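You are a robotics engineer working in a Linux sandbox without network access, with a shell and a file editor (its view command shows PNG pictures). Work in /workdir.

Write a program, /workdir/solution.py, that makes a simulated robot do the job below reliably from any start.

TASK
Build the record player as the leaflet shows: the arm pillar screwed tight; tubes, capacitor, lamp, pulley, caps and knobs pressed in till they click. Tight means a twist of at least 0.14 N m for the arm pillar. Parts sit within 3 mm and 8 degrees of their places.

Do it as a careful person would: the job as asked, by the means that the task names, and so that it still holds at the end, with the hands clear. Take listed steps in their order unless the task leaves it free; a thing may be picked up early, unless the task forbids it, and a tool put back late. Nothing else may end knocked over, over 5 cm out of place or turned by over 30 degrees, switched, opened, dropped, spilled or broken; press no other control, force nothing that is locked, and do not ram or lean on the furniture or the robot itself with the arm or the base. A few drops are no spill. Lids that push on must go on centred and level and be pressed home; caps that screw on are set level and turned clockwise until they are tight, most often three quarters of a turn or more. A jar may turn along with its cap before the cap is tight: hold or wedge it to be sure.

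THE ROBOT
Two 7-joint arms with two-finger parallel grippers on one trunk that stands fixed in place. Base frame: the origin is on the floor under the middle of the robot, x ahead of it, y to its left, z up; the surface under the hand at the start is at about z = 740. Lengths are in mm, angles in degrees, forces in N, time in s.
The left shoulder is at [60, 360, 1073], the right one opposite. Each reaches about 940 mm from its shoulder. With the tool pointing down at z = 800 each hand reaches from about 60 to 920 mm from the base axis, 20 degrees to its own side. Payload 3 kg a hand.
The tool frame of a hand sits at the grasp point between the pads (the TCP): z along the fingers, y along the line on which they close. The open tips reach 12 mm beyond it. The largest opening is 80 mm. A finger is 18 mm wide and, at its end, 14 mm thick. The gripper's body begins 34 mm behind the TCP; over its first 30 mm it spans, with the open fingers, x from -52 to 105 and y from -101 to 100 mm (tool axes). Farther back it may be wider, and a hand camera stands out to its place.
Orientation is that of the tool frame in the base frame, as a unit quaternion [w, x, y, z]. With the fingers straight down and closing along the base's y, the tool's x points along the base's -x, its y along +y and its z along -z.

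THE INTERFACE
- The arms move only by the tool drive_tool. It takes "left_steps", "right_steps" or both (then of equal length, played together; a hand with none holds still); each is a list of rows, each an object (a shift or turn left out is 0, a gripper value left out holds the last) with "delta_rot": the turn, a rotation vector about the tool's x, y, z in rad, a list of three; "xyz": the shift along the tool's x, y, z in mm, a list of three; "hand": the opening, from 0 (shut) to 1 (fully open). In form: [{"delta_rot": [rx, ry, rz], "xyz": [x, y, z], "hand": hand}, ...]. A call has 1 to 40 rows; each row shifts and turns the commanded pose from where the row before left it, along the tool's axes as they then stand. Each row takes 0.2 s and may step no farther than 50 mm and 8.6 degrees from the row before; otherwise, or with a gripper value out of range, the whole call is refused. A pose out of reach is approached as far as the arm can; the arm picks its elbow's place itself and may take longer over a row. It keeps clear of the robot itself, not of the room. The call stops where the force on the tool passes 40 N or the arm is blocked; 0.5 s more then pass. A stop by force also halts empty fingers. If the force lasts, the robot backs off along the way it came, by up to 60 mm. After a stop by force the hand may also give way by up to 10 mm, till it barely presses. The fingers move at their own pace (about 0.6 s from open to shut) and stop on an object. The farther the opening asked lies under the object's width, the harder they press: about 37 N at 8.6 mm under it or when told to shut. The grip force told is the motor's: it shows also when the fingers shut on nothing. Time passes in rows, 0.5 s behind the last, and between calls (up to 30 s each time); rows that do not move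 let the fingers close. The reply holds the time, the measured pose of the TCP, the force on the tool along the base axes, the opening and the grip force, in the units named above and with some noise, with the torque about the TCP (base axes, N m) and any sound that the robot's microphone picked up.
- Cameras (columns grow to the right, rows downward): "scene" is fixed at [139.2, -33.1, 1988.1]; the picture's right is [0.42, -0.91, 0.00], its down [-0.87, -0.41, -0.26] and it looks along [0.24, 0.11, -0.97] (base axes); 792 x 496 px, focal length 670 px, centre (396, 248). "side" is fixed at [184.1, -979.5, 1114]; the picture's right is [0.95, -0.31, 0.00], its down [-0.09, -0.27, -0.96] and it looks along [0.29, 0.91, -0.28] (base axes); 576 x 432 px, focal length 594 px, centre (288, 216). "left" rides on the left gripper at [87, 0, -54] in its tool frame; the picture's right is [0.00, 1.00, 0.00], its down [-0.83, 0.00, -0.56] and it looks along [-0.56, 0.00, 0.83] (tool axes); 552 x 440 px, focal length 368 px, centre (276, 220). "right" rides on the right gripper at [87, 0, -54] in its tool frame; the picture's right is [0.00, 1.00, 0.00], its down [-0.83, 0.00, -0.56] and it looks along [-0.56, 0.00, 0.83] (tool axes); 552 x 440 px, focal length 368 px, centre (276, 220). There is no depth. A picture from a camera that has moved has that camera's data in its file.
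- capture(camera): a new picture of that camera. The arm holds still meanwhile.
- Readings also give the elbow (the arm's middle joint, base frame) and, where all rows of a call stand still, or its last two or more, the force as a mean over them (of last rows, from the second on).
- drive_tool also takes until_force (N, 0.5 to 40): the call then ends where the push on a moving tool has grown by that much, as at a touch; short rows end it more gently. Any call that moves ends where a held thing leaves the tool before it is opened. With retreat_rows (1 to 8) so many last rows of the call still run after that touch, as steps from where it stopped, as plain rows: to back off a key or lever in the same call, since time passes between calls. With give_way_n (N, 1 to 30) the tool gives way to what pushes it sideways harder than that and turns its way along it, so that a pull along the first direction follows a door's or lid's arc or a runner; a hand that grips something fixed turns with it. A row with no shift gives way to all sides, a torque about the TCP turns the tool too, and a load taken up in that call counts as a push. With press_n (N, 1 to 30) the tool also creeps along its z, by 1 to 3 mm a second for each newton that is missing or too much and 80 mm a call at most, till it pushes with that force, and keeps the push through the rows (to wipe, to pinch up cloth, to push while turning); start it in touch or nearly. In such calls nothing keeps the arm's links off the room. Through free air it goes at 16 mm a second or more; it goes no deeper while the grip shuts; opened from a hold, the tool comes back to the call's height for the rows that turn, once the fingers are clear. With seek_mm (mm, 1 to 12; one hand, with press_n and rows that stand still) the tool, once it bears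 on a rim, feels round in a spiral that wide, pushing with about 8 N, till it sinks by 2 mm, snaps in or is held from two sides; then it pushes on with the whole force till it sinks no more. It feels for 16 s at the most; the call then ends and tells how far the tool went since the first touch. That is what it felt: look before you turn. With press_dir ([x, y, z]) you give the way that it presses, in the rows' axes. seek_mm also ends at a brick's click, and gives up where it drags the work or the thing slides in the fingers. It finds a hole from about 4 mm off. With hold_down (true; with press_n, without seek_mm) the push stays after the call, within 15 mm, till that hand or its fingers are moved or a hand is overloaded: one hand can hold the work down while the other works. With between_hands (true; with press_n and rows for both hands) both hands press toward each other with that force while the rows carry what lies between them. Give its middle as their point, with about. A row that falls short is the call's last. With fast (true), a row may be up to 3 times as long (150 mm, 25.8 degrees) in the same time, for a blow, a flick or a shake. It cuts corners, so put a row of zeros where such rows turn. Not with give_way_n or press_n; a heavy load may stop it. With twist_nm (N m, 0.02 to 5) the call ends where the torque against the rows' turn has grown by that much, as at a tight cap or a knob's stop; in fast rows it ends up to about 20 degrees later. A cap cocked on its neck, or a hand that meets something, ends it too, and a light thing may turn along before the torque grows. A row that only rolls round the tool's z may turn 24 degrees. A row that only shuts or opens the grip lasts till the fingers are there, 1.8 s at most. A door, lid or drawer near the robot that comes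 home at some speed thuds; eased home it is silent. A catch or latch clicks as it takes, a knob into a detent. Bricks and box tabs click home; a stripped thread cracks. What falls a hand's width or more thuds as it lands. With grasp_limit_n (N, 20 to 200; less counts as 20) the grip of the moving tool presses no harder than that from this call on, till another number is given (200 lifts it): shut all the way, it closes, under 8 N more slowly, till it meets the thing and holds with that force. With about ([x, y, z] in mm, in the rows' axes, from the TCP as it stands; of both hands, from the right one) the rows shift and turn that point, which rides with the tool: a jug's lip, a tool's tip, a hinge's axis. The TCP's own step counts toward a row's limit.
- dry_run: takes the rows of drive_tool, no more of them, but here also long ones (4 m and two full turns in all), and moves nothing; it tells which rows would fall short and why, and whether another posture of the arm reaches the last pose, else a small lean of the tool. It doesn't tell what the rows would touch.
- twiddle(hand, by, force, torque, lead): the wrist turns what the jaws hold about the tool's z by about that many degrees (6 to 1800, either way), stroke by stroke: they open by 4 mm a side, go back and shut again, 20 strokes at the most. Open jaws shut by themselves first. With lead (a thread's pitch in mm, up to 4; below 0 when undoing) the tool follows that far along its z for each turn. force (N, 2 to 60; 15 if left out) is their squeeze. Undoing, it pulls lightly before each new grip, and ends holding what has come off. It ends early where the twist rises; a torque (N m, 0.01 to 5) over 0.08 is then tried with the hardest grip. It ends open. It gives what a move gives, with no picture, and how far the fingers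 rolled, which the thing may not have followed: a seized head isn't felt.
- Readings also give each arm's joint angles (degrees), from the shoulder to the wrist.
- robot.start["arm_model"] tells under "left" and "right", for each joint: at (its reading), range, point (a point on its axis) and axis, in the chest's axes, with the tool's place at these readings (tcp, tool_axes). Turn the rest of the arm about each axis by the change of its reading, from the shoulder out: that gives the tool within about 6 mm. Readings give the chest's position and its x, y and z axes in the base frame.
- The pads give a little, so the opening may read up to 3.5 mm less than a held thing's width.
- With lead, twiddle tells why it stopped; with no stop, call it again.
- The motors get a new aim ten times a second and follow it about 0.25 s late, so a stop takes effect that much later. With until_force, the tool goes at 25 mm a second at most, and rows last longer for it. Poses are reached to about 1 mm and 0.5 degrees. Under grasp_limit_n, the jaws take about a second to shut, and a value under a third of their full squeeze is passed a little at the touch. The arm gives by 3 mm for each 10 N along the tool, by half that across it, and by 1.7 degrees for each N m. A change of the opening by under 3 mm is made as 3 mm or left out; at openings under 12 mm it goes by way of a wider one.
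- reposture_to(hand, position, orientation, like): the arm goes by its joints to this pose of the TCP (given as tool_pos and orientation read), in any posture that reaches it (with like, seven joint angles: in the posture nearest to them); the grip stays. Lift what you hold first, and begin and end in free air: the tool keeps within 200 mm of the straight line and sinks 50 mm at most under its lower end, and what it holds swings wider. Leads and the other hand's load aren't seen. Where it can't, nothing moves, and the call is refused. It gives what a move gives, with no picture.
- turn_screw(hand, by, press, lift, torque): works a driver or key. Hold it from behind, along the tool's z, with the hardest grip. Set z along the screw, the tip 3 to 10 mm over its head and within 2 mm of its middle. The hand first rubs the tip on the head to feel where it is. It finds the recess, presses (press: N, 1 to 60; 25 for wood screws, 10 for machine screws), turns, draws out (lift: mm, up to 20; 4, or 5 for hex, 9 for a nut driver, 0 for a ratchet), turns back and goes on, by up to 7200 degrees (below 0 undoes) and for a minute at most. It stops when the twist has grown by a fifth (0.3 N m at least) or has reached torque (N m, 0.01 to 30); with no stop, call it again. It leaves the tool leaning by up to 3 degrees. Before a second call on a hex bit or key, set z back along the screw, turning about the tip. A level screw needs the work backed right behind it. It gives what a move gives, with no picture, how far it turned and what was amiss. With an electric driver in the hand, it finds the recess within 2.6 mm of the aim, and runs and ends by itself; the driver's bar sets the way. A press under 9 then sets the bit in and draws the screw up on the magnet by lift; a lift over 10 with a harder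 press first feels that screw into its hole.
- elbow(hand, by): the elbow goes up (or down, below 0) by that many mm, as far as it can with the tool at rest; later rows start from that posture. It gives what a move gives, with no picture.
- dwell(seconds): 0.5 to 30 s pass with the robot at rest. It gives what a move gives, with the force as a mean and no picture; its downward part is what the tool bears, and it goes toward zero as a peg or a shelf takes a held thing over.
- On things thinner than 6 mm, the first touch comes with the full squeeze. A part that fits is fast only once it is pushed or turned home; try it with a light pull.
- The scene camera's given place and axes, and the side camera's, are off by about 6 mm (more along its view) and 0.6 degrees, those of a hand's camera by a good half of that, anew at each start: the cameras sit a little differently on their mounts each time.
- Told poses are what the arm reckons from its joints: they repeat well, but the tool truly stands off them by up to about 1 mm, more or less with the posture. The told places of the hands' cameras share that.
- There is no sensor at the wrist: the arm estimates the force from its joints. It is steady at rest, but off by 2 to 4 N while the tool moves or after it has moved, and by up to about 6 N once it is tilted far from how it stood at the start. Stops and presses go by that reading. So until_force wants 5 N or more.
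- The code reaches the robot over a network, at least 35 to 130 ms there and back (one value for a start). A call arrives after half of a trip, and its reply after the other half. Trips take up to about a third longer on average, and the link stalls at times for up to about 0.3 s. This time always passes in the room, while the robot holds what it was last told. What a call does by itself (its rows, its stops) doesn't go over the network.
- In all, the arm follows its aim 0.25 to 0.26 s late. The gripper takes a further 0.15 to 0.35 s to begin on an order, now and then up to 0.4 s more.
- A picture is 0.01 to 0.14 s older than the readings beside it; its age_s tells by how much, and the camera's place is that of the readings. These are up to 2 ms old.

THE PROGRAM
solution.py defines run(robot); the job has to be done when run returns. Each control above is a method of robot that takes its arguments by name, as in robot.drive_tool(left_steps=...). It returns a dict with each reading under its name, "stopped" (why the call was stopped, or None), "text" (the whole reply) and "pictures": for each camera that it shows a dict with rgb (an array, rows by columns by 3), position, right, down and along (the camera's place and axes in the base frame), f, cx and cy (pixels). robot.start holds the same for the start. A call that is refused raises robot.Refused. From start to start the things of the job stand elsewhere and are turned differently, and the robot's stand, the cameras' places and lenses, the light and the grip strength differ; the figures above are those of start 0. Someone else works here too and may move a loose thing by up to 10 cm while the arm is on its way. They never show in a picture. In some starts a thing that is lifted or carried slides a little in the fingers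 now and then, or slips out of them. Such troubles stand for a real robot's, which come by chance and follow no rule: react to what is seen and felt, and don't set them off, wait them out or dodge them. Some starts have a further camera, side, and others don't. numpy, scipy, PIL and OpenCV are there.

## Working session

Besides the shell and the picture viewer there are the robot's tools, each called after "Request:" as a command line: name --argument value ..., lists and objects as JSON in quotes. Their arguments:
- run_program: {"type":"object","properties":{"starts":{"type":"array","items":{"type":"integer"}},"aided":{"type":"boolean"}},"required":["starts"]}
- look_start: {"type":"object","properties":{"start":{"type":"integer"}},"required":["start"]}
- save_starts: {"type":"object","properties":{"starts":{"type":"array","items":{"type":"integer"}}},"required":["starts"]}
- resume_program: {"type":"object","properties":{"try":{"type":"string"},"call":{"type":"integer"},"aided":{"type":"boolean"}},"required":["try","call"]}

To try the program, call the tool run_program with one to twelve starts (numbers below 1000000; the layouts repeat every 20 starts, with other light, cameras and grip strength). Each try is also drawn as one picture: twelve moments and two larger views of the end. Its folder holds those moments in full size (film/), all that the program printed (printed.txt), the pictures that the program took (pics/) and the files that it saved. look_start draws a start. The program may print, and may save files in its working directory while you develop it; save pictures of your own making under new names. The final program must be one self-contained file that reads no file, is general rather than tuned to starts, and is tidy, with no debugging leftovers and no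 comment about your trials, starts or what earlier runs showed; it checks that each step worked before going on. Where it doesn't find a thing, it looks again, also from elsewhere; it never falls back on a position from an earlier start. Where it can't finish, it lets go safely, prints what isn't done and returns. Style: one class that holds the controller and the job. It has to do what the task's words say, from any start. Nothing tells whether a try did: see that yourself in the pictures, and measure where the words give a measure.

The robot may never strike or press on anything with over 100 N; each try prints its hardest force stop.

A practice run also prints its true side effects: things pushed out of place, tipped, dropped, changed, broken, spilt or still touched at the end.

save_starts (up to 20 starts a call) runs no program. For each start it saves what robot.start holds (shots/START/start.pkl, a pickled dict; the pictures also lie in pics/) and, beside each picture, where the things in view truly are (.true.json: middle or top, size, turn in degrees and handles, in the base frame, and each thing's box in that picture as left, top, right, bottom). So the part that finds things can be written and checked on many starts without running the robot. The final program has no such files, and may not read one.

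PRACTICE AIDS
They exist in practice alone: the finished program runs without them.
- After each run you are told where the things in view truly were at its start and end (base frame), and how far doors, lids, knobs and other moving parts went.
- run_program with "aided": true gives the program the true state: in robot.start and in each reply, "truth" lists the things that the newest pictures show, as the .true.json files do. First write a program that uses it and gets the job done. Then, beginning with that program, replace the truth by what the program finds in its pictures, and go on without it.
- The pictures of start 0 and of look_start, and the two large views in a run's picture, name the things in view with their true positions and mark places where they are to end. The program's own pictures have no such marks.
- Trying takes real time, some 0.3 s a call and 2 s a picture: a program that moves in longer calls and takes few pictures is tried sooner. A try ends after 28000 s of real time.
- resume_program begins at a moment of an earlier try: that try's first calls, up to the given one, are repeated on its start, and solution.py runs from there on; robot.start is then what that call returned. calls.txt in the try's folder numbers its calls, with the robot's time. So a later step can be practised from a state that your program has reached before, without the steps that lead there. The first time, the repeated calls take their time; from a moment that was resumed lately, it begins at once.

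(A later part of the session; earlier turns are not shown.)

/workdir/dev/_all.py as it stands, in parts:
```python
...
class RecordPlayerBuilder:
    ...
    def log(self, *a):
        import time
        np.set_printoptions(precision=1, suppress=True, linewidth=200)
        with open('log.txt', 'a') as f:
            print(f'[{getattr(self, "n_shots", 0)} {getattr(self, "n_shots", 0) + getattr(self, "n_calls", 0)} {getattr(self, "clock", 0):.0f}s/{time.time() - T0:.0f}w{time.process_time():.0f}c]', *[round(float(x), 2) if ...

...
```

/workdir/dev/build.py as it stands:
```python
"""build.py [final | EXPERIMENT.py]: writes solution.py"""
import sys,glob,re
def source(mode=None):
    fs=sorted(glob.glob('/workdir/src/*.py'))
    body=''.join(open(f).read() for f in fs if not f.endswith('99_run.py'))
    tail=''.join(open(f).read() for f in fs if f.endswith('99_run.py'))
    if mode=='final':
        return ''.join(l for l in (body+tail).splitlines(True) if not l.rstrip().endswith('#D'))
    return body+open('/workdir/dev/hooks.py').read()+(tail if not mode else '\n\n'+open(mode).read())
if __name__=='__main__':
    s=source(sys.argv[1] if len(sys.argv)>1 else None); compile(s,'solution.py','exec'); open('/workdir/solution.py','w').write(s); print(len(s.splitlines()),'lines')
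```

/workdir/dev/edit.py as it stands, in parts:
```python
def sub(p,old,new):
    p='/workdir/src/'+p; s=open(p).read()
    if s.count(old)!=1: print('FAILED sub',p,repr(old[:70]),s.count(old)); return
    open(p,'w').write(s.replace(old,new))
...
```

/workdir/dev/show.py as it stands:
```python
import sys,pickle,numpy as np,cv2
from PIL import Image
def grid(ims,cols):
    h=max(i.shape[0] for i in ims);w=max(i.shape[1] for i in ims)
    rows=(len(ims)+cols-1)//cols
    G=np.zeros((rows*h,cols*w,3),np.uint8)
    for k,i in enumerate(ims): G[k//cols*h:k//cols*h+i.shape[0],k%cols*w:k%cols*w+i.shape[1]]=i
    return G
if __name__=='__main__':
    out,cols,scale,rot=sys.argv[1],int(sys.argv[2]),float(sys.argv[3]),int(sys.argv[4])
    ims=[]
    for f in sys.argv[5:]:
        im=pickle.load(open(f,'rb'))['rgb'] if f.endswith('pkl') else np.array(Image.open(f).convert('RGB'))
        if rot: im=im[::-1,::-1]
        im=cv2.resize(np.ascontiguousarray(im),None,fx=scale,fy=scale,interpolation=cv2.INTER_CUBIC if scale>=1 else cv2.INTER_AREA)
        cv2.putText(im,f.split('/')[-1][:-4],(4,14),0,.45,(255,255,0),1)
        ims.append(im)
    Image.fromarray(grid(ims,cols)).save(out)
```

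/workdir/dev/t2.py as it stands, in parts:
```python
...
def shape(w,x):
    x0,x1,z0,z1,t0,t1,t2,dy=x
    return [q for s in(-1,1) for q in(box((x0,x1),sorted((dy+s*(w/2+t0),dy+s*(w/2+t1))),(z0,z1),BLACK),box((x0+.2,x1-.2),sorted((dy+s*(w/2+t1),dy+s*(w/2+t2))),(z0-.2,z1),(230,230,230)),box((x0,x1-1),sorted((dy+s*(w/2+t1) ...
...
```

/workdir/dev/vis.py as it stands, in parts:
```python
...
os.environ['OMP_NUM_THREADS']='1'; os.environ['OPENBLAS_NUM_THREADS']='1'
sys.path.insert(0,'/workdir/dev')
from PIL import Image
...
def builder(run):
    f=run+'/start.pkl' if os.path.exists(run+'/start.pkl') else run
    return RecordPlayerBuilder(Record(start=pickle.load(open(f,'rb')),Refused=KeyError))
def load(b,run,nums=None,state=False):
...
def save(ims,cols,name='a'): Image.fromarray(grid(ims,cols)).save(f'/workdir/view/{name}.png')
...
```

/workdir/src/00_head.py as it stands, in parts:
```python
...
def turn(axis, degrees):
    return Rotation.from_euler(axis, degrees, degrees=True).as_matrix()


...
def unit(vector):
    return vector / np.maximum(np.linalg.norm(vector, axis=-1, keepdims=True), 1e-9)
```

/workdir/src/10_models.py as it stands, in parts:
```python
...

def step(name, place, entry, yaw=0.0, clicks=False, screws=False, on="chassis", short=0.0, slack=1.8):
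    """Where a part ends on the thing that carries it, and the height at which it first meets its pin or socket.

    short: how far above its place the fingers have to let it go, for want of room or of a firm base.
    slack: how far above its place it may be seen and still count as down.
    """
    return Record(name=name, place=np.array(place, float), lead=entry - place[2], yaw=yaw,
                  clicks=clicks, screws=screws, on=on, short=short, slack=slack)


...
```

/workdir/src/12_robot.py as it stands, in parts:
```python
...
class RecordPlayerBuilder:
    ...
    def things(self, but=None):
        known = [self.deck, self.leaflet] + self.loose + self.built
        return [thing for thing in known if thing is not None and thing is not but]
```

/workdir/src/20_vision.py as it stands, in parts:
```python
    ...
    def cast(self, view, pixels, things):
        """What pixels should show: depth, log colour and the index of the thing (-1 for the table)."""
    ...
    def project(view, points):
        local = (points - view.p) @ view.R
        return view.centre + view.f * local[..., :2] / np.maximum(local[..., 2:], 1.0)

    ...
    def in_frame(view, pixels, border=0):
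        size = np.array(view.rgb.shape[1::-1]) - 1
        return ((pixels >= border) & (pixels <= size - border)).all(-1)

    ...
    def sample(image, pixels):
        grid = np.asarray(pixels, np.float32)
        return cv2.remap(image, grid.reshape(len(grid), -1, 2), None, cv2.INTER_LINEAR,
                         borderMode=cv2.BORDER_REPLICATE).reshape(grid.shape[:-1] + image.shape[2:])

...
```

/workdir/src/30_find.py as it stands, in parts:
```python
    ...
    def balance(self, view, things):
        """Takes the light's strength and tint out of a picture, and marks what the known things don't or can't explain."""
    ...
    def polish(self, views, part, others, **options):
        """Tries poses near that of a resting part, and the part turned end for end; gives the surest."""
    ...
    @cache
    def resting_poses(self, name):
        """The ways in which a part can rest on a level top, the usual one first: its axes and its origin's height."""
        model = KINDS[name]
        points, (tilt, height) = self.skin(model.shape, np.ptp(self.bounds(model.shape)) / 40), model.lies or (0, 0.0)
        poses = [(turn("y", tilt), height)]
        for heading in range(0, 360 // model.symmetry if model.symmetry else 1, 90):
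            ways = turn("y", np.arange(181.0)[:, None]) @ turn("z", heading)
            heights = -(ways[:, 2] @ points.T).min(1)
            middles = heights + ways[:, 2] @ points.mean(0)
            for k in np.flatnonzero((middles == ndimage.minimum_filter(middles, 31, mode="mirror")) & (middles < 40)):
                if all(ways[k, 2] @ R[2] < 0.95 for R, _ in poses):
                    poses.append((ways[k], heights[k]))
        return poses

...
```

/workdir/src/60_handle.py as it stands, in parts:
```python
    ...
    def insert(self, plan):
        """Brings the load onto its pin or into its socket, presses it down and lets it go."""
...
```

Request:
run_program --starts '[101,104,111,112,114,115]'

```text
start 101: the program ran to its end; ended at 2153 s after 1222 calls; force stops 0; side effects: none; picture: runs/025_start101/film.png
truly, at the start (base frame, mm): idler wheel middle [541.0, 312.0, 745.0], turned -7.0 degrees; platter bearing middle [399.0, 441.0, 750.0], turned -12.0 degrees; platter middle [696.0, 293.0, 760.0], turned 163.0 degrees; output transformer middle [463.0, -424.0, 760.0], turned 7.0 degrees; arm rest middle [680.0, -381.0, 762.0], turned -18.0 degrees; tone arm middle [591.0, -262.0, 753.0], turned -88.0 degrees; counterweight middle [518.0, -345.0, 747.0], turned 106.0 degrees; motor pulley middle [534.0, 175.0, 749.0], turned -142.0 degrees; spindle cap middle [510.0, 452.0, 748.0], turned -146.0 degrees; amplifier tube middle [399.0, 206.0, 755.0], turned -144.0 degrees; amplifier tube middle [391.0, -41.0, 755.0], turned 101.0 degrees; capacitor middle [673.0, -554.0, 756.0], turned 68.0 degrees; pilot lamp middle [504.0, -545.0, 749.0], turned 152.0 degrees; arm pillar middle [399.0, -116.0, 753.0], turned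 -9.0 degrees; pivot cap middle [433.0, -476.0, 748.0], turned 7.0 degrees; control knob middle [763.0, -328.0, 749.0], turned -60.0 degrees
truly, at the end (base frame, mm): idler wheel middle [551.0, -42.0, 811.0], turned -117.0 degrees; platter bearing middle [551.0, 18.0, 812.0], turned -72.0 degrees; platter middle [551.0, 18.0, 827.0], turned 134.0 degrees; output transformer middle [667.0, -78.0, 822.0], turned -90.0 degrees; arm rest middle [525.0, -172.0, 824.0], turned 90.0 degrees; tone arm middle [578.0, -172.0, 851.0], turned -90.0 degrees; counterweight middle [677.0, -172.0, 854.0], turned 126.0 degrees; spindle cap middle [551.0, 18.0, 855.0], turned 144.0 degrees; amplifier tube middle [671.0, 40.0, 839.0], turned 50.0 degrees; amplifier tube middle [671.0, 90.0, 839.0], turned 88.0 degrees; capacitor middle [671.0, -13.0, 830.0], turned -49.0 degrees; pilot lamp middle [611.0, -110.0, 814.0], turned -69.0 degrees; arm pillar middle [637.0, -172.0, 832.0], turned -50.0 degrees; pivot cap middle [637.0, -172.0, 859.0], turned 57.0 degrees; control knob middle [475.0, -110.0, 811.0], turned -31.0 degrees; control knob middle [519.0, -110.0, 811.0], turned -116.0 degrees
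All 18 parts are fitted; the arm pillar was tightened to 0.25 N m.

start 104: the program ran to its end; ended at 2324 s after 1340 calls; force stops 0; side effects: none; picture: runs/025_start104/film.png
truly, at the start (base frame, mm): idler wheel middle [458.0, 342.0, 745.0], turned -131.0 degrees; platter bearing middle [469.0, 499.0, 750.0], turned -161.0 degrees; platter middle [812.0, 427.0, 760.0], turned -149.0 degrees; output transformer middle [689.0, -426.0, 760.0], turned -71.0 degrees; arm rest middle [449.0, 7.0, 762.0], turned 21.0 degrees; tone arm middle [568.0, -272.0, 753.0], turned -90.0 degrees; counterweight middle [474.0, -187.0, 747.0], turned -50.0 degrees; motor pulley middle [449.0, 403.0, 749.0], turned -87.0 degrees; spindle cap middle [646.0, 385.0, 748.0], turned 47.0 degrees; amplifier tube middle [453.0, 183.0, 755.0], turned 37.0 degrees; amplifier tube middle [626.0, 278.0, 755.0], turned -153.0 degrees; capacitor middle [599.0, -482.0, 756.0], turned 149.0 degrees; pilot lamp middle [480.0, -353.0, 749.0], turned 117.0 degrees; arm pillar middle [677.0, -353.0, 753.0], turned -131.0 degrees; pivot cap middle [847.0, -237.0, 748.0], turned 35.0 degrees; control knob middle [792.0, -278.0, 749.0], turned 36.0 degrees
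truly, at the end (base frame, mm): idler wheel middle [601.0, 57.0, 811.0], turned 59.0 degrees; platter bearing middle [601.0, 118.0, 812.0], turned 140.0 degrees; platter middle [600.0, 118.0, 827.0], turned -139.0 degrees; output transformer middle [717.0, 21.0, 822.0], turned -90.0 degrees; arm rest middle [575.0, -72.0, 824.0], turned 90.0 degrees; tone arm middle [628.0, -72.0, 851.0], turned -90.0 degrees; counterweight middle [728.0, -72.0, 854.0], turned -126.0 degrees; motor pulley middle [622.0, 78.0, 811.0], turned -166.0 degrees; spindle cap middle [601.0, 118.0, 855.0], turned 16.0 degrees; amplifier tube middle [721.0, 140.0, 839.0], turned 65.0 degrees; amplifier tube middle [721.0, 190.0, 839.0], turned 55.0 degrees; capacitor middle [721.0, 87.0, 831.0], turned -92.0 degrees; pilot lamp middle [661.0, -10.0, 814.0], turned -119.0 degrees; arm pillar middle [687.0, -72.0, 832.0], turned -151.0 degrees; pivot cap middle [687.0, -72.0, 859.0], turned 159.0 degrees; control knob middle [569.0, -10.0, 811.0], turned 37.0 degrees
tube: there is no clear way to carry the tube
All 18 parts are fitted; the arm pillar was tightened to 0.25 N m.

start 111: the program ran to its end; ended at 1854 s after 1135 calls; force stops 0; side effects: none; picture: runs/025_start111/film.png
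truly, at the start (base frame, mm): idler wheel middle [472.0, 417.0, 745.0], turned 94.0 degrees; platter bearing middle [531.0, 434.0, 750.0], turned -114.0 degrees; platter middle [675.0, 390.0, 760.0], turned -88.0 degrees; output transformer middle [540.0, -109.0, 760.0], turned -176.0 degrees; arm rest middle [482.0, -410.0, 762.0], turned -127.0 degrees; tone arm middle [844.0, -228.0, 753.0], turned 162.0 degrees; counterweight middle [506.0, 39.0, 747.0], turned -64.0 degrees; motor pulley middle [474.0, 292.0, 749.0], turned 156.0 degrees; spindle cap middle [505.0, 349.0, 748.0], turned -64.0 degrees; amplifier tube middle [674.0, 574.0, 755.0], turned -149.0 degrees; amplifier tube middle [553.0, 562.0, 755.0], turned -86.0 degrees; capacitor middle [594.0, -287.0, 756.0], turned -71.0 degrees; pilot lamp middle [663.0, -312.0, 749.0], turned 145.0 degrees; arm pillar middle [660.0, -131.0, 753.0], turned 11.0 degrees; pivot cap middle [524.0, -221.0, 748.0], turned 87.0 degrees; control knob middle [518.0, 112.0, 749.0], turned 107.0 degrees
truly, at the end (base frame, mm): idler wheel middle [651.0, 108.0, 811.0], turned -46.0 degrees; platter bearing middle [651.0, 168.0, 812.0], turned 97.0 degrees; platter middle [651.0, 168.0, 827.0], turned -123.0 degrees; output transformer middle [767.0, 72.0, 822.0], turned -90.0 degrees; arm rest middle [625.0, -22.0, 824.0], turned -90.0 degrees; tone arm middle [678.0, -22.0, 851.0], turned -90.0 degrees; counterweight middle [776.0, -22.0, 854.0], turned -36.0 degrees; motor pulley middle [672.0, 128.0, 811.0], turned 111.0 degrees; spindle cap middle [651.0, 168.0, 855.0], turned -104.0 degrees; amplifier tube middle [771.0, 240.0, 839.0], turned 88.0 degrees; amplifier tube middle [771.0, 190.0, 839.0], turned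 79.0 degrees; capacitor middle [771.0, 138.0, 831.0], turned -100.0 degrees; pilot lamp middle [711.0, 40.0, 814.0], turned -90.0 degrees; arm pillar middle [737.0, -22.0, 832.0], turned -53.0 degrees; pivot cap middle [737.0, -22.0, 859.0], turned 143.0 degrees; control knob middle [575.0, 40.0, 811.0], turned -17.0 degrees
transformer: the hand met something on its way
All 18 parts are fitted; the arm pillar was tightened to 0.25 N m.

start 112: the program ran to its end; ended at 2036 s after 1235 calls; force stops 0; side effects: none; picture: runs/025_start112/film.png
truly, at the start (base frame, mm): idler wheel middle [620.0, 370.0, 745.0], turned 78.0 degrees; platter bearing middle [426.0, 152.0, 750.0], turned 122.0 degrees; platter middle [576.0, 204.0, 760.0], turned 177.0 degrees; output transformer middle [471.0, -537.0, 760.0], turned -179.0 degrees; arm rest middle [371.0, -505.0, 762.0], turned -97.0 degrees; tone arm middle [469.0, -316.0, 753.0], turned 93.0 degrees; counterweight middle [561.0, -475.0, 747.0], turned -134.0 degrees; motor pulley middle [406.0, 7.0, 749.0], turned 154.0 degrees; spindle cap middle [440.0, 257.0, 748.0], turned -24.0 degrees; amplifier tube middle [492.0, 363.0, 755.0], turned 115.0 degrees; amplifier tube middle [544.0, 362.0, 755.0], turned 91.0 degrees; capacitor middle [743.0, -425.0, 756.0], turned -126.0 degrees; pilot lamp middle [430.0, -438.0, 749.0], turned -17.0 degrees; arm pillar middle [762.0, -319.0, 753.0], turned -59.0 degrees; pivot cap middle [626.0, -403.0, 748.0], turned -170.0 degrees; control knob middle [396.0, -76.0, 749.0], turned -41.0 degrees
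truly, at the end (base frame, mm): idler wheel middle [551.0, -92.0, 811.0], turned -30.0 degrees; platter bearing middle [551.0, -32.0, 812.0], turned 41.0 degrees; platter middle [551.0, -32.0, 827.0], turned 105.0 degrees; output transformer middle [667.0, -128.0, 822.0], turned 90.0 degrees; arm rest middle [525.0, -222.0, 824.0], turned 90.0 degrees; tone arm middle [578.0, -222.0, 851.0], turned -91.0 degrees; counterweight middle [676.0, -223.0, 854.0], turned -95.0 degrees; motor pulley middle [572.0, -72.0, 811.0], turned -127.0 degrees; spindle cap middle [551.0, -32.0, 855.0], turned -44.0 degrees; amplifier tube middle [671.0, -10.0, 839.0], turned 53.0 degrees; amplifier tube middle [671.0, 40.0, 839.0], turned 50.0 degrees; capacitor middle [671.0, -66.0, 831.0], turned -50.0 degrees; pilot lamp middle [611.0, -160.0, 814.0], turned -74.0 degrees; arm pillar middle [637.0, -222.0, 832.0], turned -26.0 degrees; pivot cap middle [637.0, -222.0, 859.0], turned -141.0 degrees; control knob middle [475.0, -160.0, 811.0], turned -172.0 degrees
idler wheel: the idler wheel isn't where it was
tone arm: the fingers met something beside the tone arm
tone arm: the fingers met something beside the tone arm
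All 18 parts are fitted; the arm pillar was tightened to 0.25 N m.

start 114: the program ran to its end; ended at 1525 s after 588 calls; force stops 0; side effects: none; picture: runs/025_start114/film.png
truly, at the start (base frame, mm): idler wheel middle [555.0, 347.0, 745.0], turned 37.0 degrees; platter bearing middle [758.0, 342.0, 750.0], turned 48.0 degrees; platter middle [728.0, 198.0, 760.0], turned -94.0 degrees; output transformer middle [759.0, -353.0, 760.0], turned 68.0 degrees; arm rest middle [731.0, -610.0, 762.0], turned 156.0 degrees; tone arm middle [838.0, -440.0, 753.0], turned 6.0 degrees; counterweight middle [699.0, -329.0, 747.0], turned 40.0 degrees; motor pulley middle [518.0, 62.0, 749.0], turned -42.0 degrees; spindle cap middle [572.0, 192.0, 748.0], turned -93.0 degrees; amplifier tube middle [508.0, 143.0, 755.0], turned -65.0 degrees; amplifier tube middle [675.0, 372.0, 755.0], turned -4.0 degrees; capacitor middle [510.0, -222.0, 756.0], turned 103.0 degrees; pilot lamp middle [466.0, -408.0, 749.0], turned 46.0 degrees; arm pillar middle [556.0, -316.0, 753.0], turned -80.0 degrees; pivot cap middle [640.0, -380.0, 748.0], turned -129.0 degrees; control knob middle [544.0, -427.0, 749.0], turned -146.0 degrees
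truly, at the end (base frame, mm): idler wheel middle [555.0, 347.0, 745.0], turned 37.0 degrees; platter bearing middle [651.0, -33.0, 813.0], turned -152.0 degrees; platter middle [728.0, 198.0, 760.0], turned -94.0 degrees; output transformer middle [759.0, -353.0, 760.0], turned 68.0 degrees; arm rest middle [731.0, -610.0, 762.0], turned 156.0 degrees; tone arm middle [838.0, -440.0, 753.0], turned 6.0 degrees; counterweight middle [699.0, -329.0, 747.0], turned 40.0 degrees; motor pulley middle [653.0, -69.0, 810.0], turned 80.0 degrees; spindle cap middle [572.0, 192.0, 748.0], turned -93.0 degrees; amplifier tube middle [508.0, 143.0, 755.0], turned -65.0 degrees; amplifier tube middle [675.0, 372.0, 755.0], turned -4.0 degrees; capacitor middle [510.0, -222.0, 756.0], turned 103.0 degrees; pilot lamp middle [466.0, -408.0, 749.0], turned 46.0 degrees; arm pillar middle [556.0, -316.0, 753.0], turned -80.0 degrees; pivot cap middle [640.0, -380.0, 748.0], turned -129.0 degrees; control knob middle [544.0, -427.0, 749.0], turned -146.0 degrees
pulley: the pulley slipped out of the fingers
pulley: the pulley isn't on its seat
pulley: there is no way to take the pulley
Not done: the pulley won't go into its place; not fitted: pulley, idler wheel, platter, spindle cap, capacitor, tube, tube, lamp, transformer, speed knob, control knob, control knob, arm pillar, arm rest, tone arm, counterweight, pivot cap

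start 115: the program ran to its end; ended at 1856 s after 1121 calls; force stops 0; side effects: none; picture: runs/025_start115/film.png
truly, at the start (base frame, mm): idler wheel middle [453.0, 223.0, 745.0], turned 30.0 degrees; platter bearing middle [394.0, 264.0, 750.0], turned 112.0 degrees; platter middle [699.0, 424.0, 760.0], turned -86.0 degrees; output transformer middle [501.0, -438.0, 760.0], turned 142.0 degrees; arm rest middle [404.0, -147.0, 762.0], turned -151.0 degrees; tone arm middle [548.0, -213.0, 753.0], turned -95.0 degrees; counterweight middle [701.0, -502.0, 747.0], turned -58.0 degrees; motor pulley middle [366.0, 219.0, 749.0], turned 25.0 degrees; spindle cap middle [637.0, 233.0, 748.0], turned 122.0 degrees; amplifier tube middle [538.0, 436.0, 755.0], turned 23.0 degrees; amplifier tube middle [558.0, 229.0, 755.0], turned 36.0 degrees; capacitor middle [561.0, -288.0, 756.0], turned -25.0 degrees; pilot lamp middle [400.0, -311.0, 749.0], turned 59.0 degrees; arm pillar middle [681.0, -370.0, 753.0], turned 113.0 degrees; pivot cap middle [412.0, -89.0, 748.0], turned -33.0 degrees; control knob middle [388.0, -396.0, 749.0], turned 86.0 degrees
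truly, at the end (base frame, mm): idler wheel middle [551.0, 7.0, 811.0], turned -10.0 degrees; platter bearing middle [551.0, 68.0, 812.0], turned 31.0 degrees; platter middle [551.0, 68.0, 827.0], turned -117.0 degrees; output transformer middle [668.0, -29.0, 822.0], turned 90.0 degrees; arm rest middle [525.0, -122.0, 824.0], turned -90.0 degrees; tone arm middle [578.0, -122.0, 851.0], turned -90.0 degrees; counterweight middle [677.0, -123.0, 854.0], turned -39.0 degrees; motor pulley middle [572.0, 28.0, 811.0], turned -15.0 degrees; spindle cap middle [551.0, 68.0, 855.0], turned 112.0 degrees; amplifier tube middle [671.0, 90.0, 839.0], turned 59.0 degrees; amplifier tube middle [671.0, 140.0, 839.0], turned 50.0 degrees; capacitor middle [670.0, 35.0, 831.0], turned -102.0 degrees; pilot lamp middle [611.0, -60.0, 814.0], turned -30.0 degrees; arm pillar middle [637.0, -122.0, 832.0], turned -26.0 degrees; pivot cap middle [637.0, -122.0, 859.0], turned -13.0 degrees; control knob middle [475.0, -60.0, 811.0], turned -104.0 degrees
All 18 parts are fitted; the arm pillar was tightened to 0.25 N m.
```

```bash
cd /workdir; cp solution.py dev/final_025.py; ls runs/025_start114 runs/025_start114/film | head -40; ls runs/025_start114/pics | wc -l; grep -n capture runs/025_start114/calls.txt | awk '{printf "%s:%s ",$1,$2}' | cut -c1-3000
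```

```text
runs/025_start114:
calls.txt
film
film.png
pics
printed.txt
solution.py

runs/025_start114/film:
00_0s.png
01_38s.png
02_73s.png
03_124s.png
04_214s.png
05_303s.png
06_437s.png
07_648s.png
08_852s.png
09_1085s.png
10_1318s.png
11_1525s.png
218
5:5:7.3 8:8:9.9 11:11:14.1 14:14:16.4 18:18:23.6 21:21:26.2 24:24:30.4 27:27:32.7 32:32:43.4 35:35:46.9 40:40:53.7 43:43:56.5 47:47:61.8 53:53:73.6 57:57:78.1 62:62:85.2 68:68:93.4 72:72:98.1 78:78:111.3 81:81:113.7 84:84:117.3 87:87:119.8 90:90:122.3 93:93:124.7 96:96:127.2 99:99:129.9 105:105:139.2 108:108:141.6 111:111:144.2 114:114:147.3 117:117:150.9 120:120:153.5 123:123:156.0 126:126:160.4 129:129:193.0 133:133:197.3 141:141:223.5 144:144:230.3 163:163:258.9 189:189:299.2 193:193:303.8 200:200:320.4 203:203:326.8 231:231:369.2 234:234:372.7 237:237:376.2 241:241:380.8 244:244:401.5 247:247:405.0 252:252:440.3 259:259:478.8 265:265:517.1 268:268:523.9 298:298:570.3 301:301:573.5 305:305:578.5 308:308:582.0 312:312:616.1 315:315:622.5 340:340:657.4 343:343:660.8 347:347:665.6 350:350:669.1 353:353:679.2 356:356:682.5 361:361:700.9 364:364:707.5 393:393:752.3 396:396:758.6 409:409:781.4 432:432:832.1 436:436:836.6 439:439:840.5 442:442:843.8 446:446:849.3 449:449:852.8 452:452:855.6 455:455:859.1 459:459:881.5 462:462:884.8 465:465:917.7 468:468:921.1 471:471:923.2 474:474:926.6 477:477:947.0 480:480:950.2 487:487:984.0 490:490:991.1 499:499:1035.2 502:502:1042.3 508:508:1078.9 511:511:1085.9 519:519:1127.8 522:522:1135.1 530:530:1177.0 534:534:1209.8 540:540:1247.9 546:546:1286.1 552:552:1324.2 558:558:1362.2 562:562:1395.3 566:566:1428.4 569:569:1435.9 577:577:1478.1 583:583:1516.2 
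```

View /workdir/runs/025_start114/film.png

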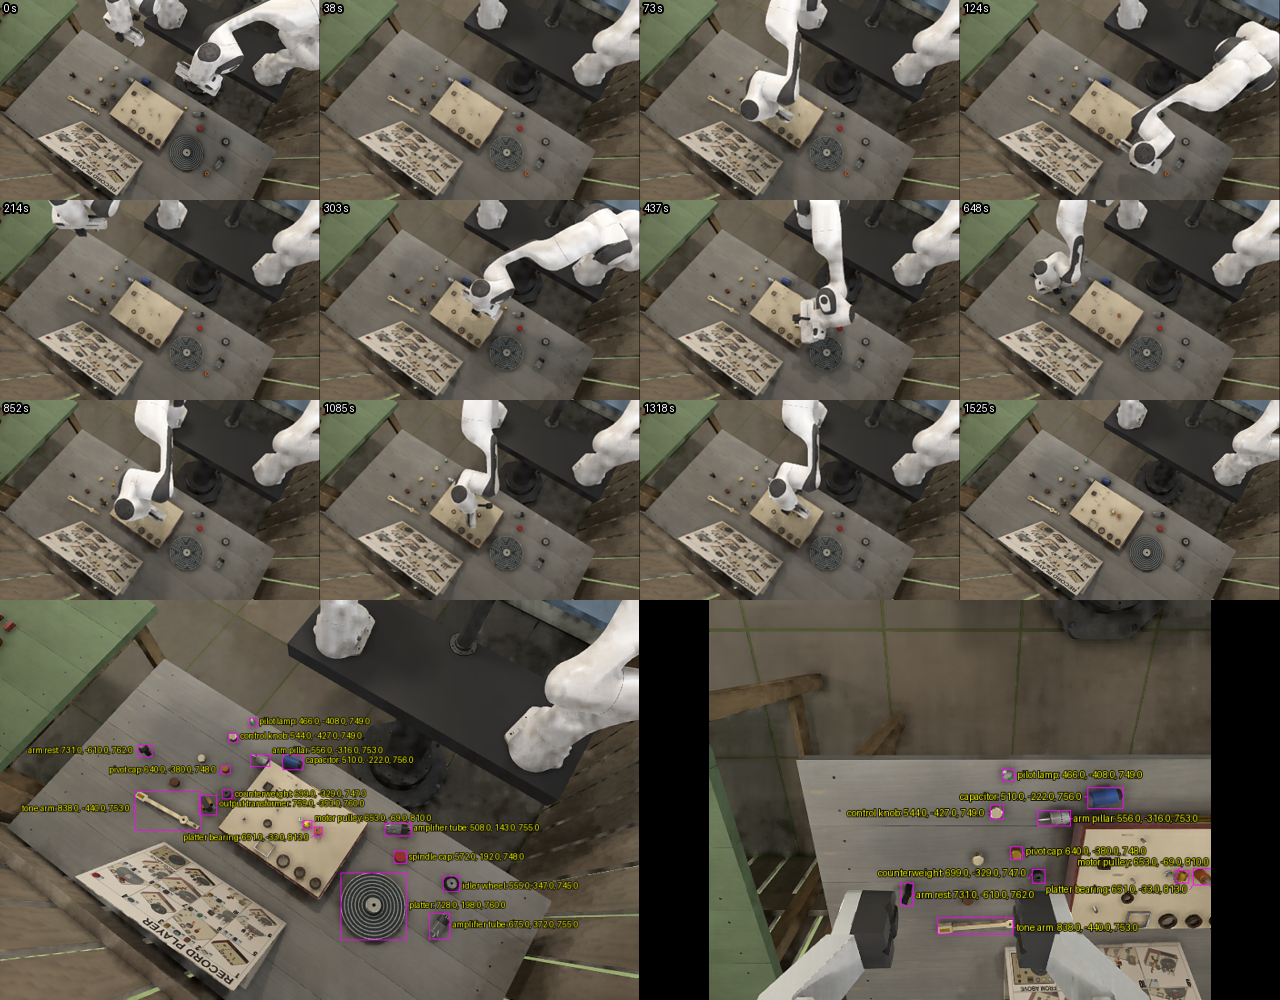

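```bash
cd /workdir; ls runs/025_start114/pics | grep png | awk '{printf "%s ",$1}'; cat > dev/t.py <<'E'
from vis import *
fs=sorted(glob.glob('runs/025_start114/pics/*.png'))
print(len(fs))
sel=fs[44:]
ims=[]
for f in sel[:24]:
    im=np.array(Image.open(f).convert('RGB').resize((368,293))); cv2.putText(im,os.path.basename(f)[:-4],(5,15),0,0.5,(255,255,0),1); ims.append(im)
save(ims,4,'a')
ims=[]
for f in sel[41:]:
    im=np.array(Image.open(f).convert('RGB').resize((368,293))); cv2.putText(im,os.path.basename(f)[:-4],(5,15),0,0.5,(255,255,0),1); ims.append(im)
save(ims,4,'b')
E
python dev/t.py
```

```text
000_left.png 000_right.png 000_scene.png 000_side.png 006_left.png 009_left.png 013_left.png 016_left.png 021_right.png 025_right.png 029_right.png 032_right.png 039_left.png 042_left.png 048_left.png 052_left.png 057_left.png 065_right.png 070_right.png 076_right.png 083_right.png 088_right.png 096_left.png 099_left.png 103_left.png 106_left.png 109_left.png 113_left.png 116_left.png 119_left.png 127_right.png 130_right.png 133_right.png 137_right.png 140_right.png 143_right.png 147_right.png 150_right.png 154_right.png 158_right.png 167_left.png 171_left.png 192_left.png 220_left.png 225_left.png 233_right.png 236_right.png 266_right.png 269_right.png 273_right.png 277_right.png 281_right.png 284_right.png 290_right.png 298_right.png 305_right.png 308_right.png 340_right.png 343_right.png 347_right.png 350_right.png 355_right.png 358_right.png 384_right.png 387_right.png 391_right.png 394_right.png 397_right.png 401_right.png 406_right.png 409_right.png 439_right.png 443_right.png 456_right.png 480_right.png 484_right.png 487_right.png 490_right.png 494_right.png 498_right.png 501_right.png 504_right.png 508_right.png 511_right.png 515_right.png 518_right.png 521_right.png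 524_right.png 527_right.png 530_right.png 538_left.png 541_left.png 551_right.png 554_right.png 560_right.png 564_right.png 572_right.png 575_right.png 584_right.png 588_right.png 595_right.png 601_right.png 608_right.png 614_right.png 619_right.png 623_right.png 626_right.png 635_right.png 641_right.png 109
```

View /workdir/view/a.png

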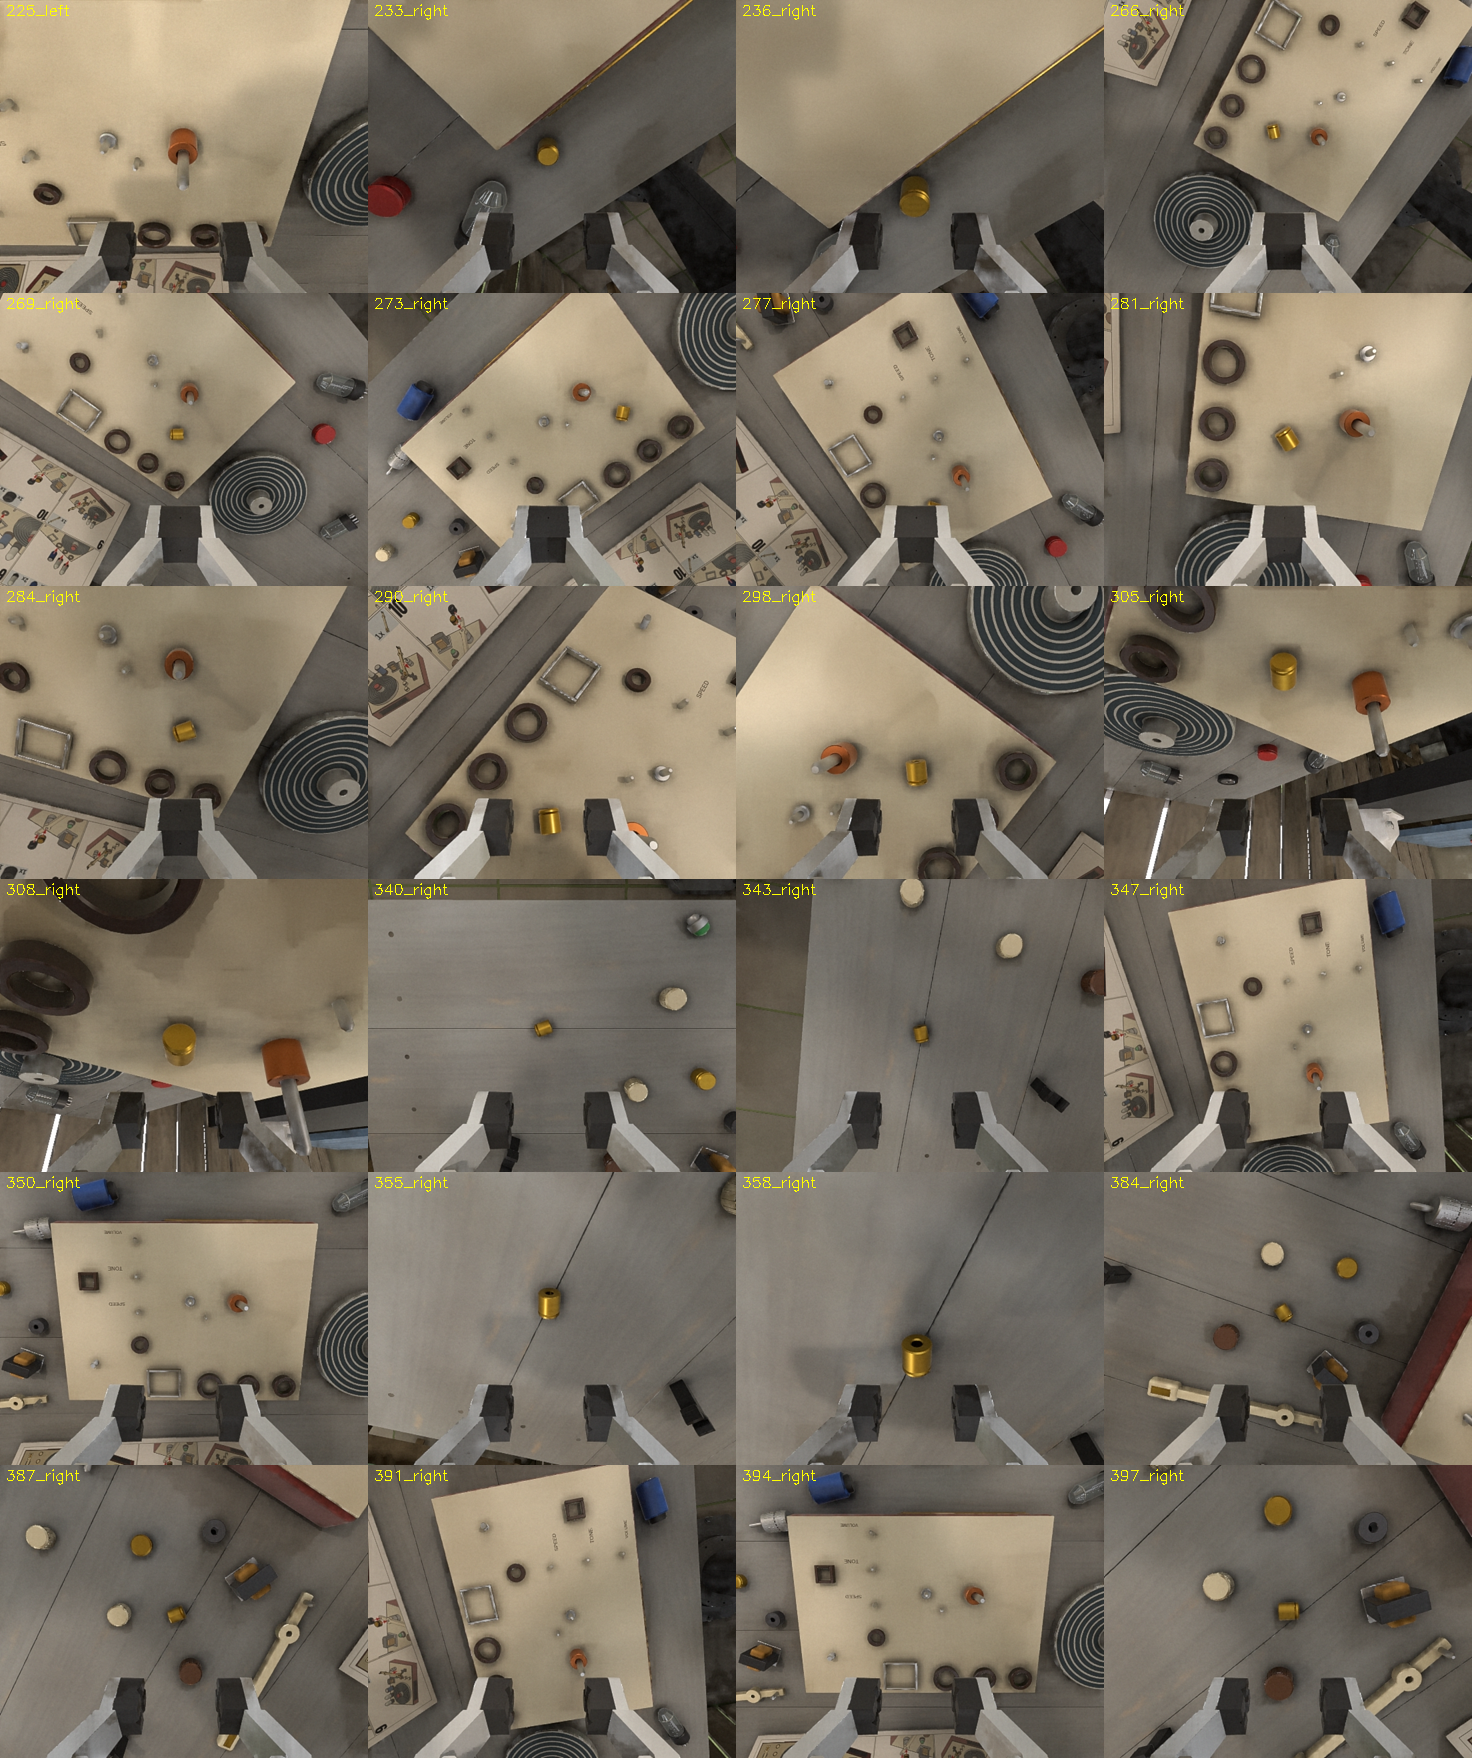

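View /workdir/view/b.png

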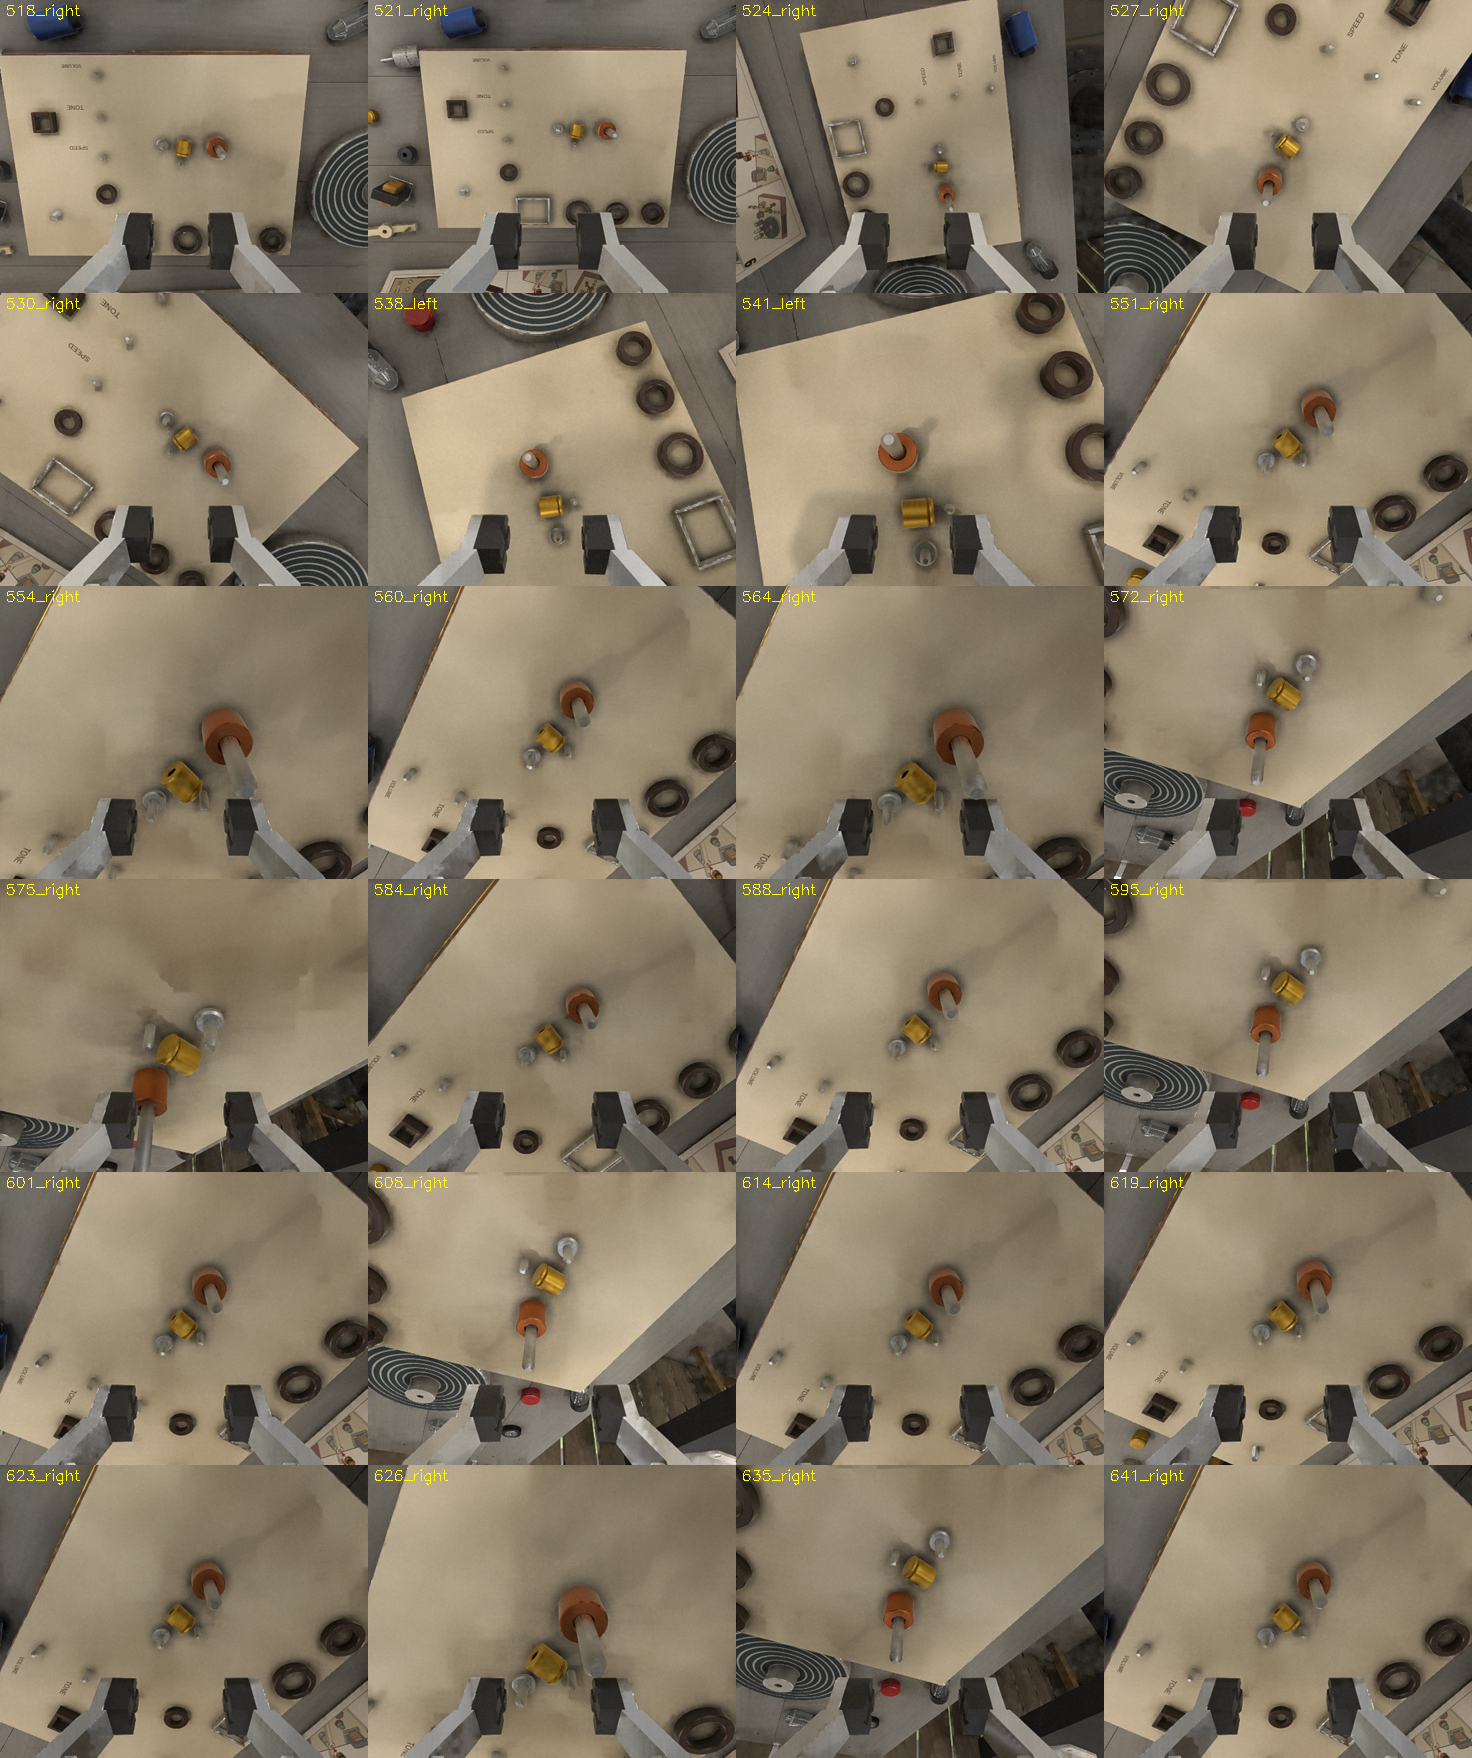

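```bash
cd /workdir; cat runs/025_start114/pics/358_right.json; ls runs/024_start10 | sed 's/shot_[0-9]*_//' | sort | uniq -c; cat > /tmp/e.py <<'E'
import sys; sys.path.insert(0,'/workdir/dev')
from edit import *
sub('10_models.py','''def step(name,''','''# Parts that look much the same from either end: caps are bored at one end only, rings right through.
CAPS = ("spindle cap", "speed knob", "control knob", "pivot cap", "pulley")
RINGS = ("bearing", "idler wheel", "counterweight")


def step(name,''')
sub('30_find.py','''    @cache
    def resting_poses(''','''    def darkness(self, view, part, height):
        """How much darker than the rest the middle of a round part's end looks; None if that end doesn't show."""
        bore, middle = part.shape[0].hole, part.p + height * part.R[:, 2]
        if unit(view.p - middle) @ part.R[:, 2] * (1 if height else -1) < 0.35:
            return None
        around = turn("z", np.arange(0, 360, 20.0)[:, None])[:, :, 0] @ part.R.T
        points = middle + np.multiply.outer([0.0, 0.4 * bore, (bore + part.shape[0].r0) / 2], around)
        pixels = self.project(view, points)
        index = self.cast(view, pixels.reshape(-1, 2), [part, view.fingers] + self.things(but=part))[2]
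        if not self.in_frame(view, pixels).all() or (index == 0).mean() < 0.9:
            return None
        light = np.log(self.sample(view.rgb, pixels).mean(-1) + 8)
        return np.median(light[2]) - np.percentile(light[:2], 15)

    @cache
    def resting_poses(''')
E
python /tmp/e.py; cat > dev/t.py <<'E'
from vis import *
from collections import defaultdict
res=defaultdict(list)
for r in sorted(glob.glob('runs/024_start*')+glob.glob('runs/022_start*')):
    if not os.path.exists(r+'/start.pkl'): continue
    b=builder(r); b.log=lambda *a:None
    for f in sorted(glob.glob(r+'/shot_*recheck*.pkl')):
        n=int(os.path.basename(f).split('_')[1]); w=load(b,r,[n],True)[0]
        part=min(b.loose,key=lambda t:np.linalg.norm((b.middle(t)-w.fingers.p)[:2]))
        if part.name not in CAPS or np.linalg.norm((b.middle(part)-w.fingers.p)[:2])>25: continue
        b.surroundings=[]; b.balance(w,b.things()); o=b.things(but=part)
        seen=b.polish([w],part,o,least=0.15,freedom=(4,4,.4,0,0,8)); part.p=seen.p
        if seen.sure<0.35: continue
        d=b.darkness(w,part,part.shape[1].z1)
        res[part.name].append(d if d is None else round(float(d),2))
for k,v in res.items(): print(k,v)
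E
timeout 550 python dev/t.py
```

```text
{"position": [546.7, -488.4, 838.7], "right": [0.9299, 0.368, -0.0002], "down": [0.3044, -0.7689, 0.5623], "along": [0.2068, -0.5228, -0.827], "f": 368.5, "cx": 276.0, "cy": 220.0, "age_s": 0.068}     10 calibrate_get_bearings.pkl
      1 calls.txt
      1 come_down_on_push_home.pkl
      1 come_down_on_tighten.pkl
      1 film
      1 film.png
      3 final_look_build.pkl
     36 insert_advance.pkl
      1 log.txt
      4 look_twice_examine.pkl
     18 look_twice_inspect.pkl
      8 look_twice_recover.pkl
      1 pics
      1 printed.txt
     40 recheck_pick.pkl
     16 scan_get_bearings.pkl
      1 solution.py
      1 start.pkl
      8 survey_get_bearings.pkl
pulley [0.01, 0.01, -0.0, 0.05, 0.02, 0.02, 0.02, 0.0, 0.04, 0.01, 0.01, 0.02, 0.01, 0.01, 0.0, -0.01, 0.0, 0.01, 0.02, 0.02, -0.01, 0.03, 0.01, 0.02]
spindle cap [-0.03, 0.01, 0.0, 0.03, 0.01, -0.02, 0.03, 0.04, -0.01, 0.05, 0.03, 0.06, 0.03, 0.06, 0.0, 0.04, 0.0, 0.03, 0.01, 0.0, 0.01, 0.02, 0.0, -0.0]
speed knob [0.04, 0.08, 0.02, 0.03, 0.02, 0.03, 0.07, 0.04, 0.01, 0.01, 0.01, 0.05, 0.02, 0.03, 0.01, 0.04, 0.0, 0.05, -0.0, -0.02, 0.0, -0.0]
control knob [-0.0, 0.03, 0.01, -0.01, 0.01, 0.01, 0.01, 0.02, 0.01, 0.04, 0.02, 0.02, 0.01, 0.06, -0.0, 0.02, 0.01, 0.03, 0.0, 0.02, 0.01, 0.03, 0.0, 0.04, -0.0, 0.02, 0.01, 0.03, 0.01, 0.06, -0.0, 0.0, -0.01, 0.01, 0.02, 0.05, 0.01, 0.01, 0.0, 0.03, 0.0, 0.01, 0.0, 0.01]
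pivot cap [0.02, 0.02, 0.0, -0.01, 0.03, -0.01, 0.01, 0.0, 0.04, 0.01, 0.01, 0.01, 0.01, 0.04, 0.02, 0.02, 0.01, -0.04, 0.01, 0.0, 0.01, 0.02, 0.0, 0.02]
```

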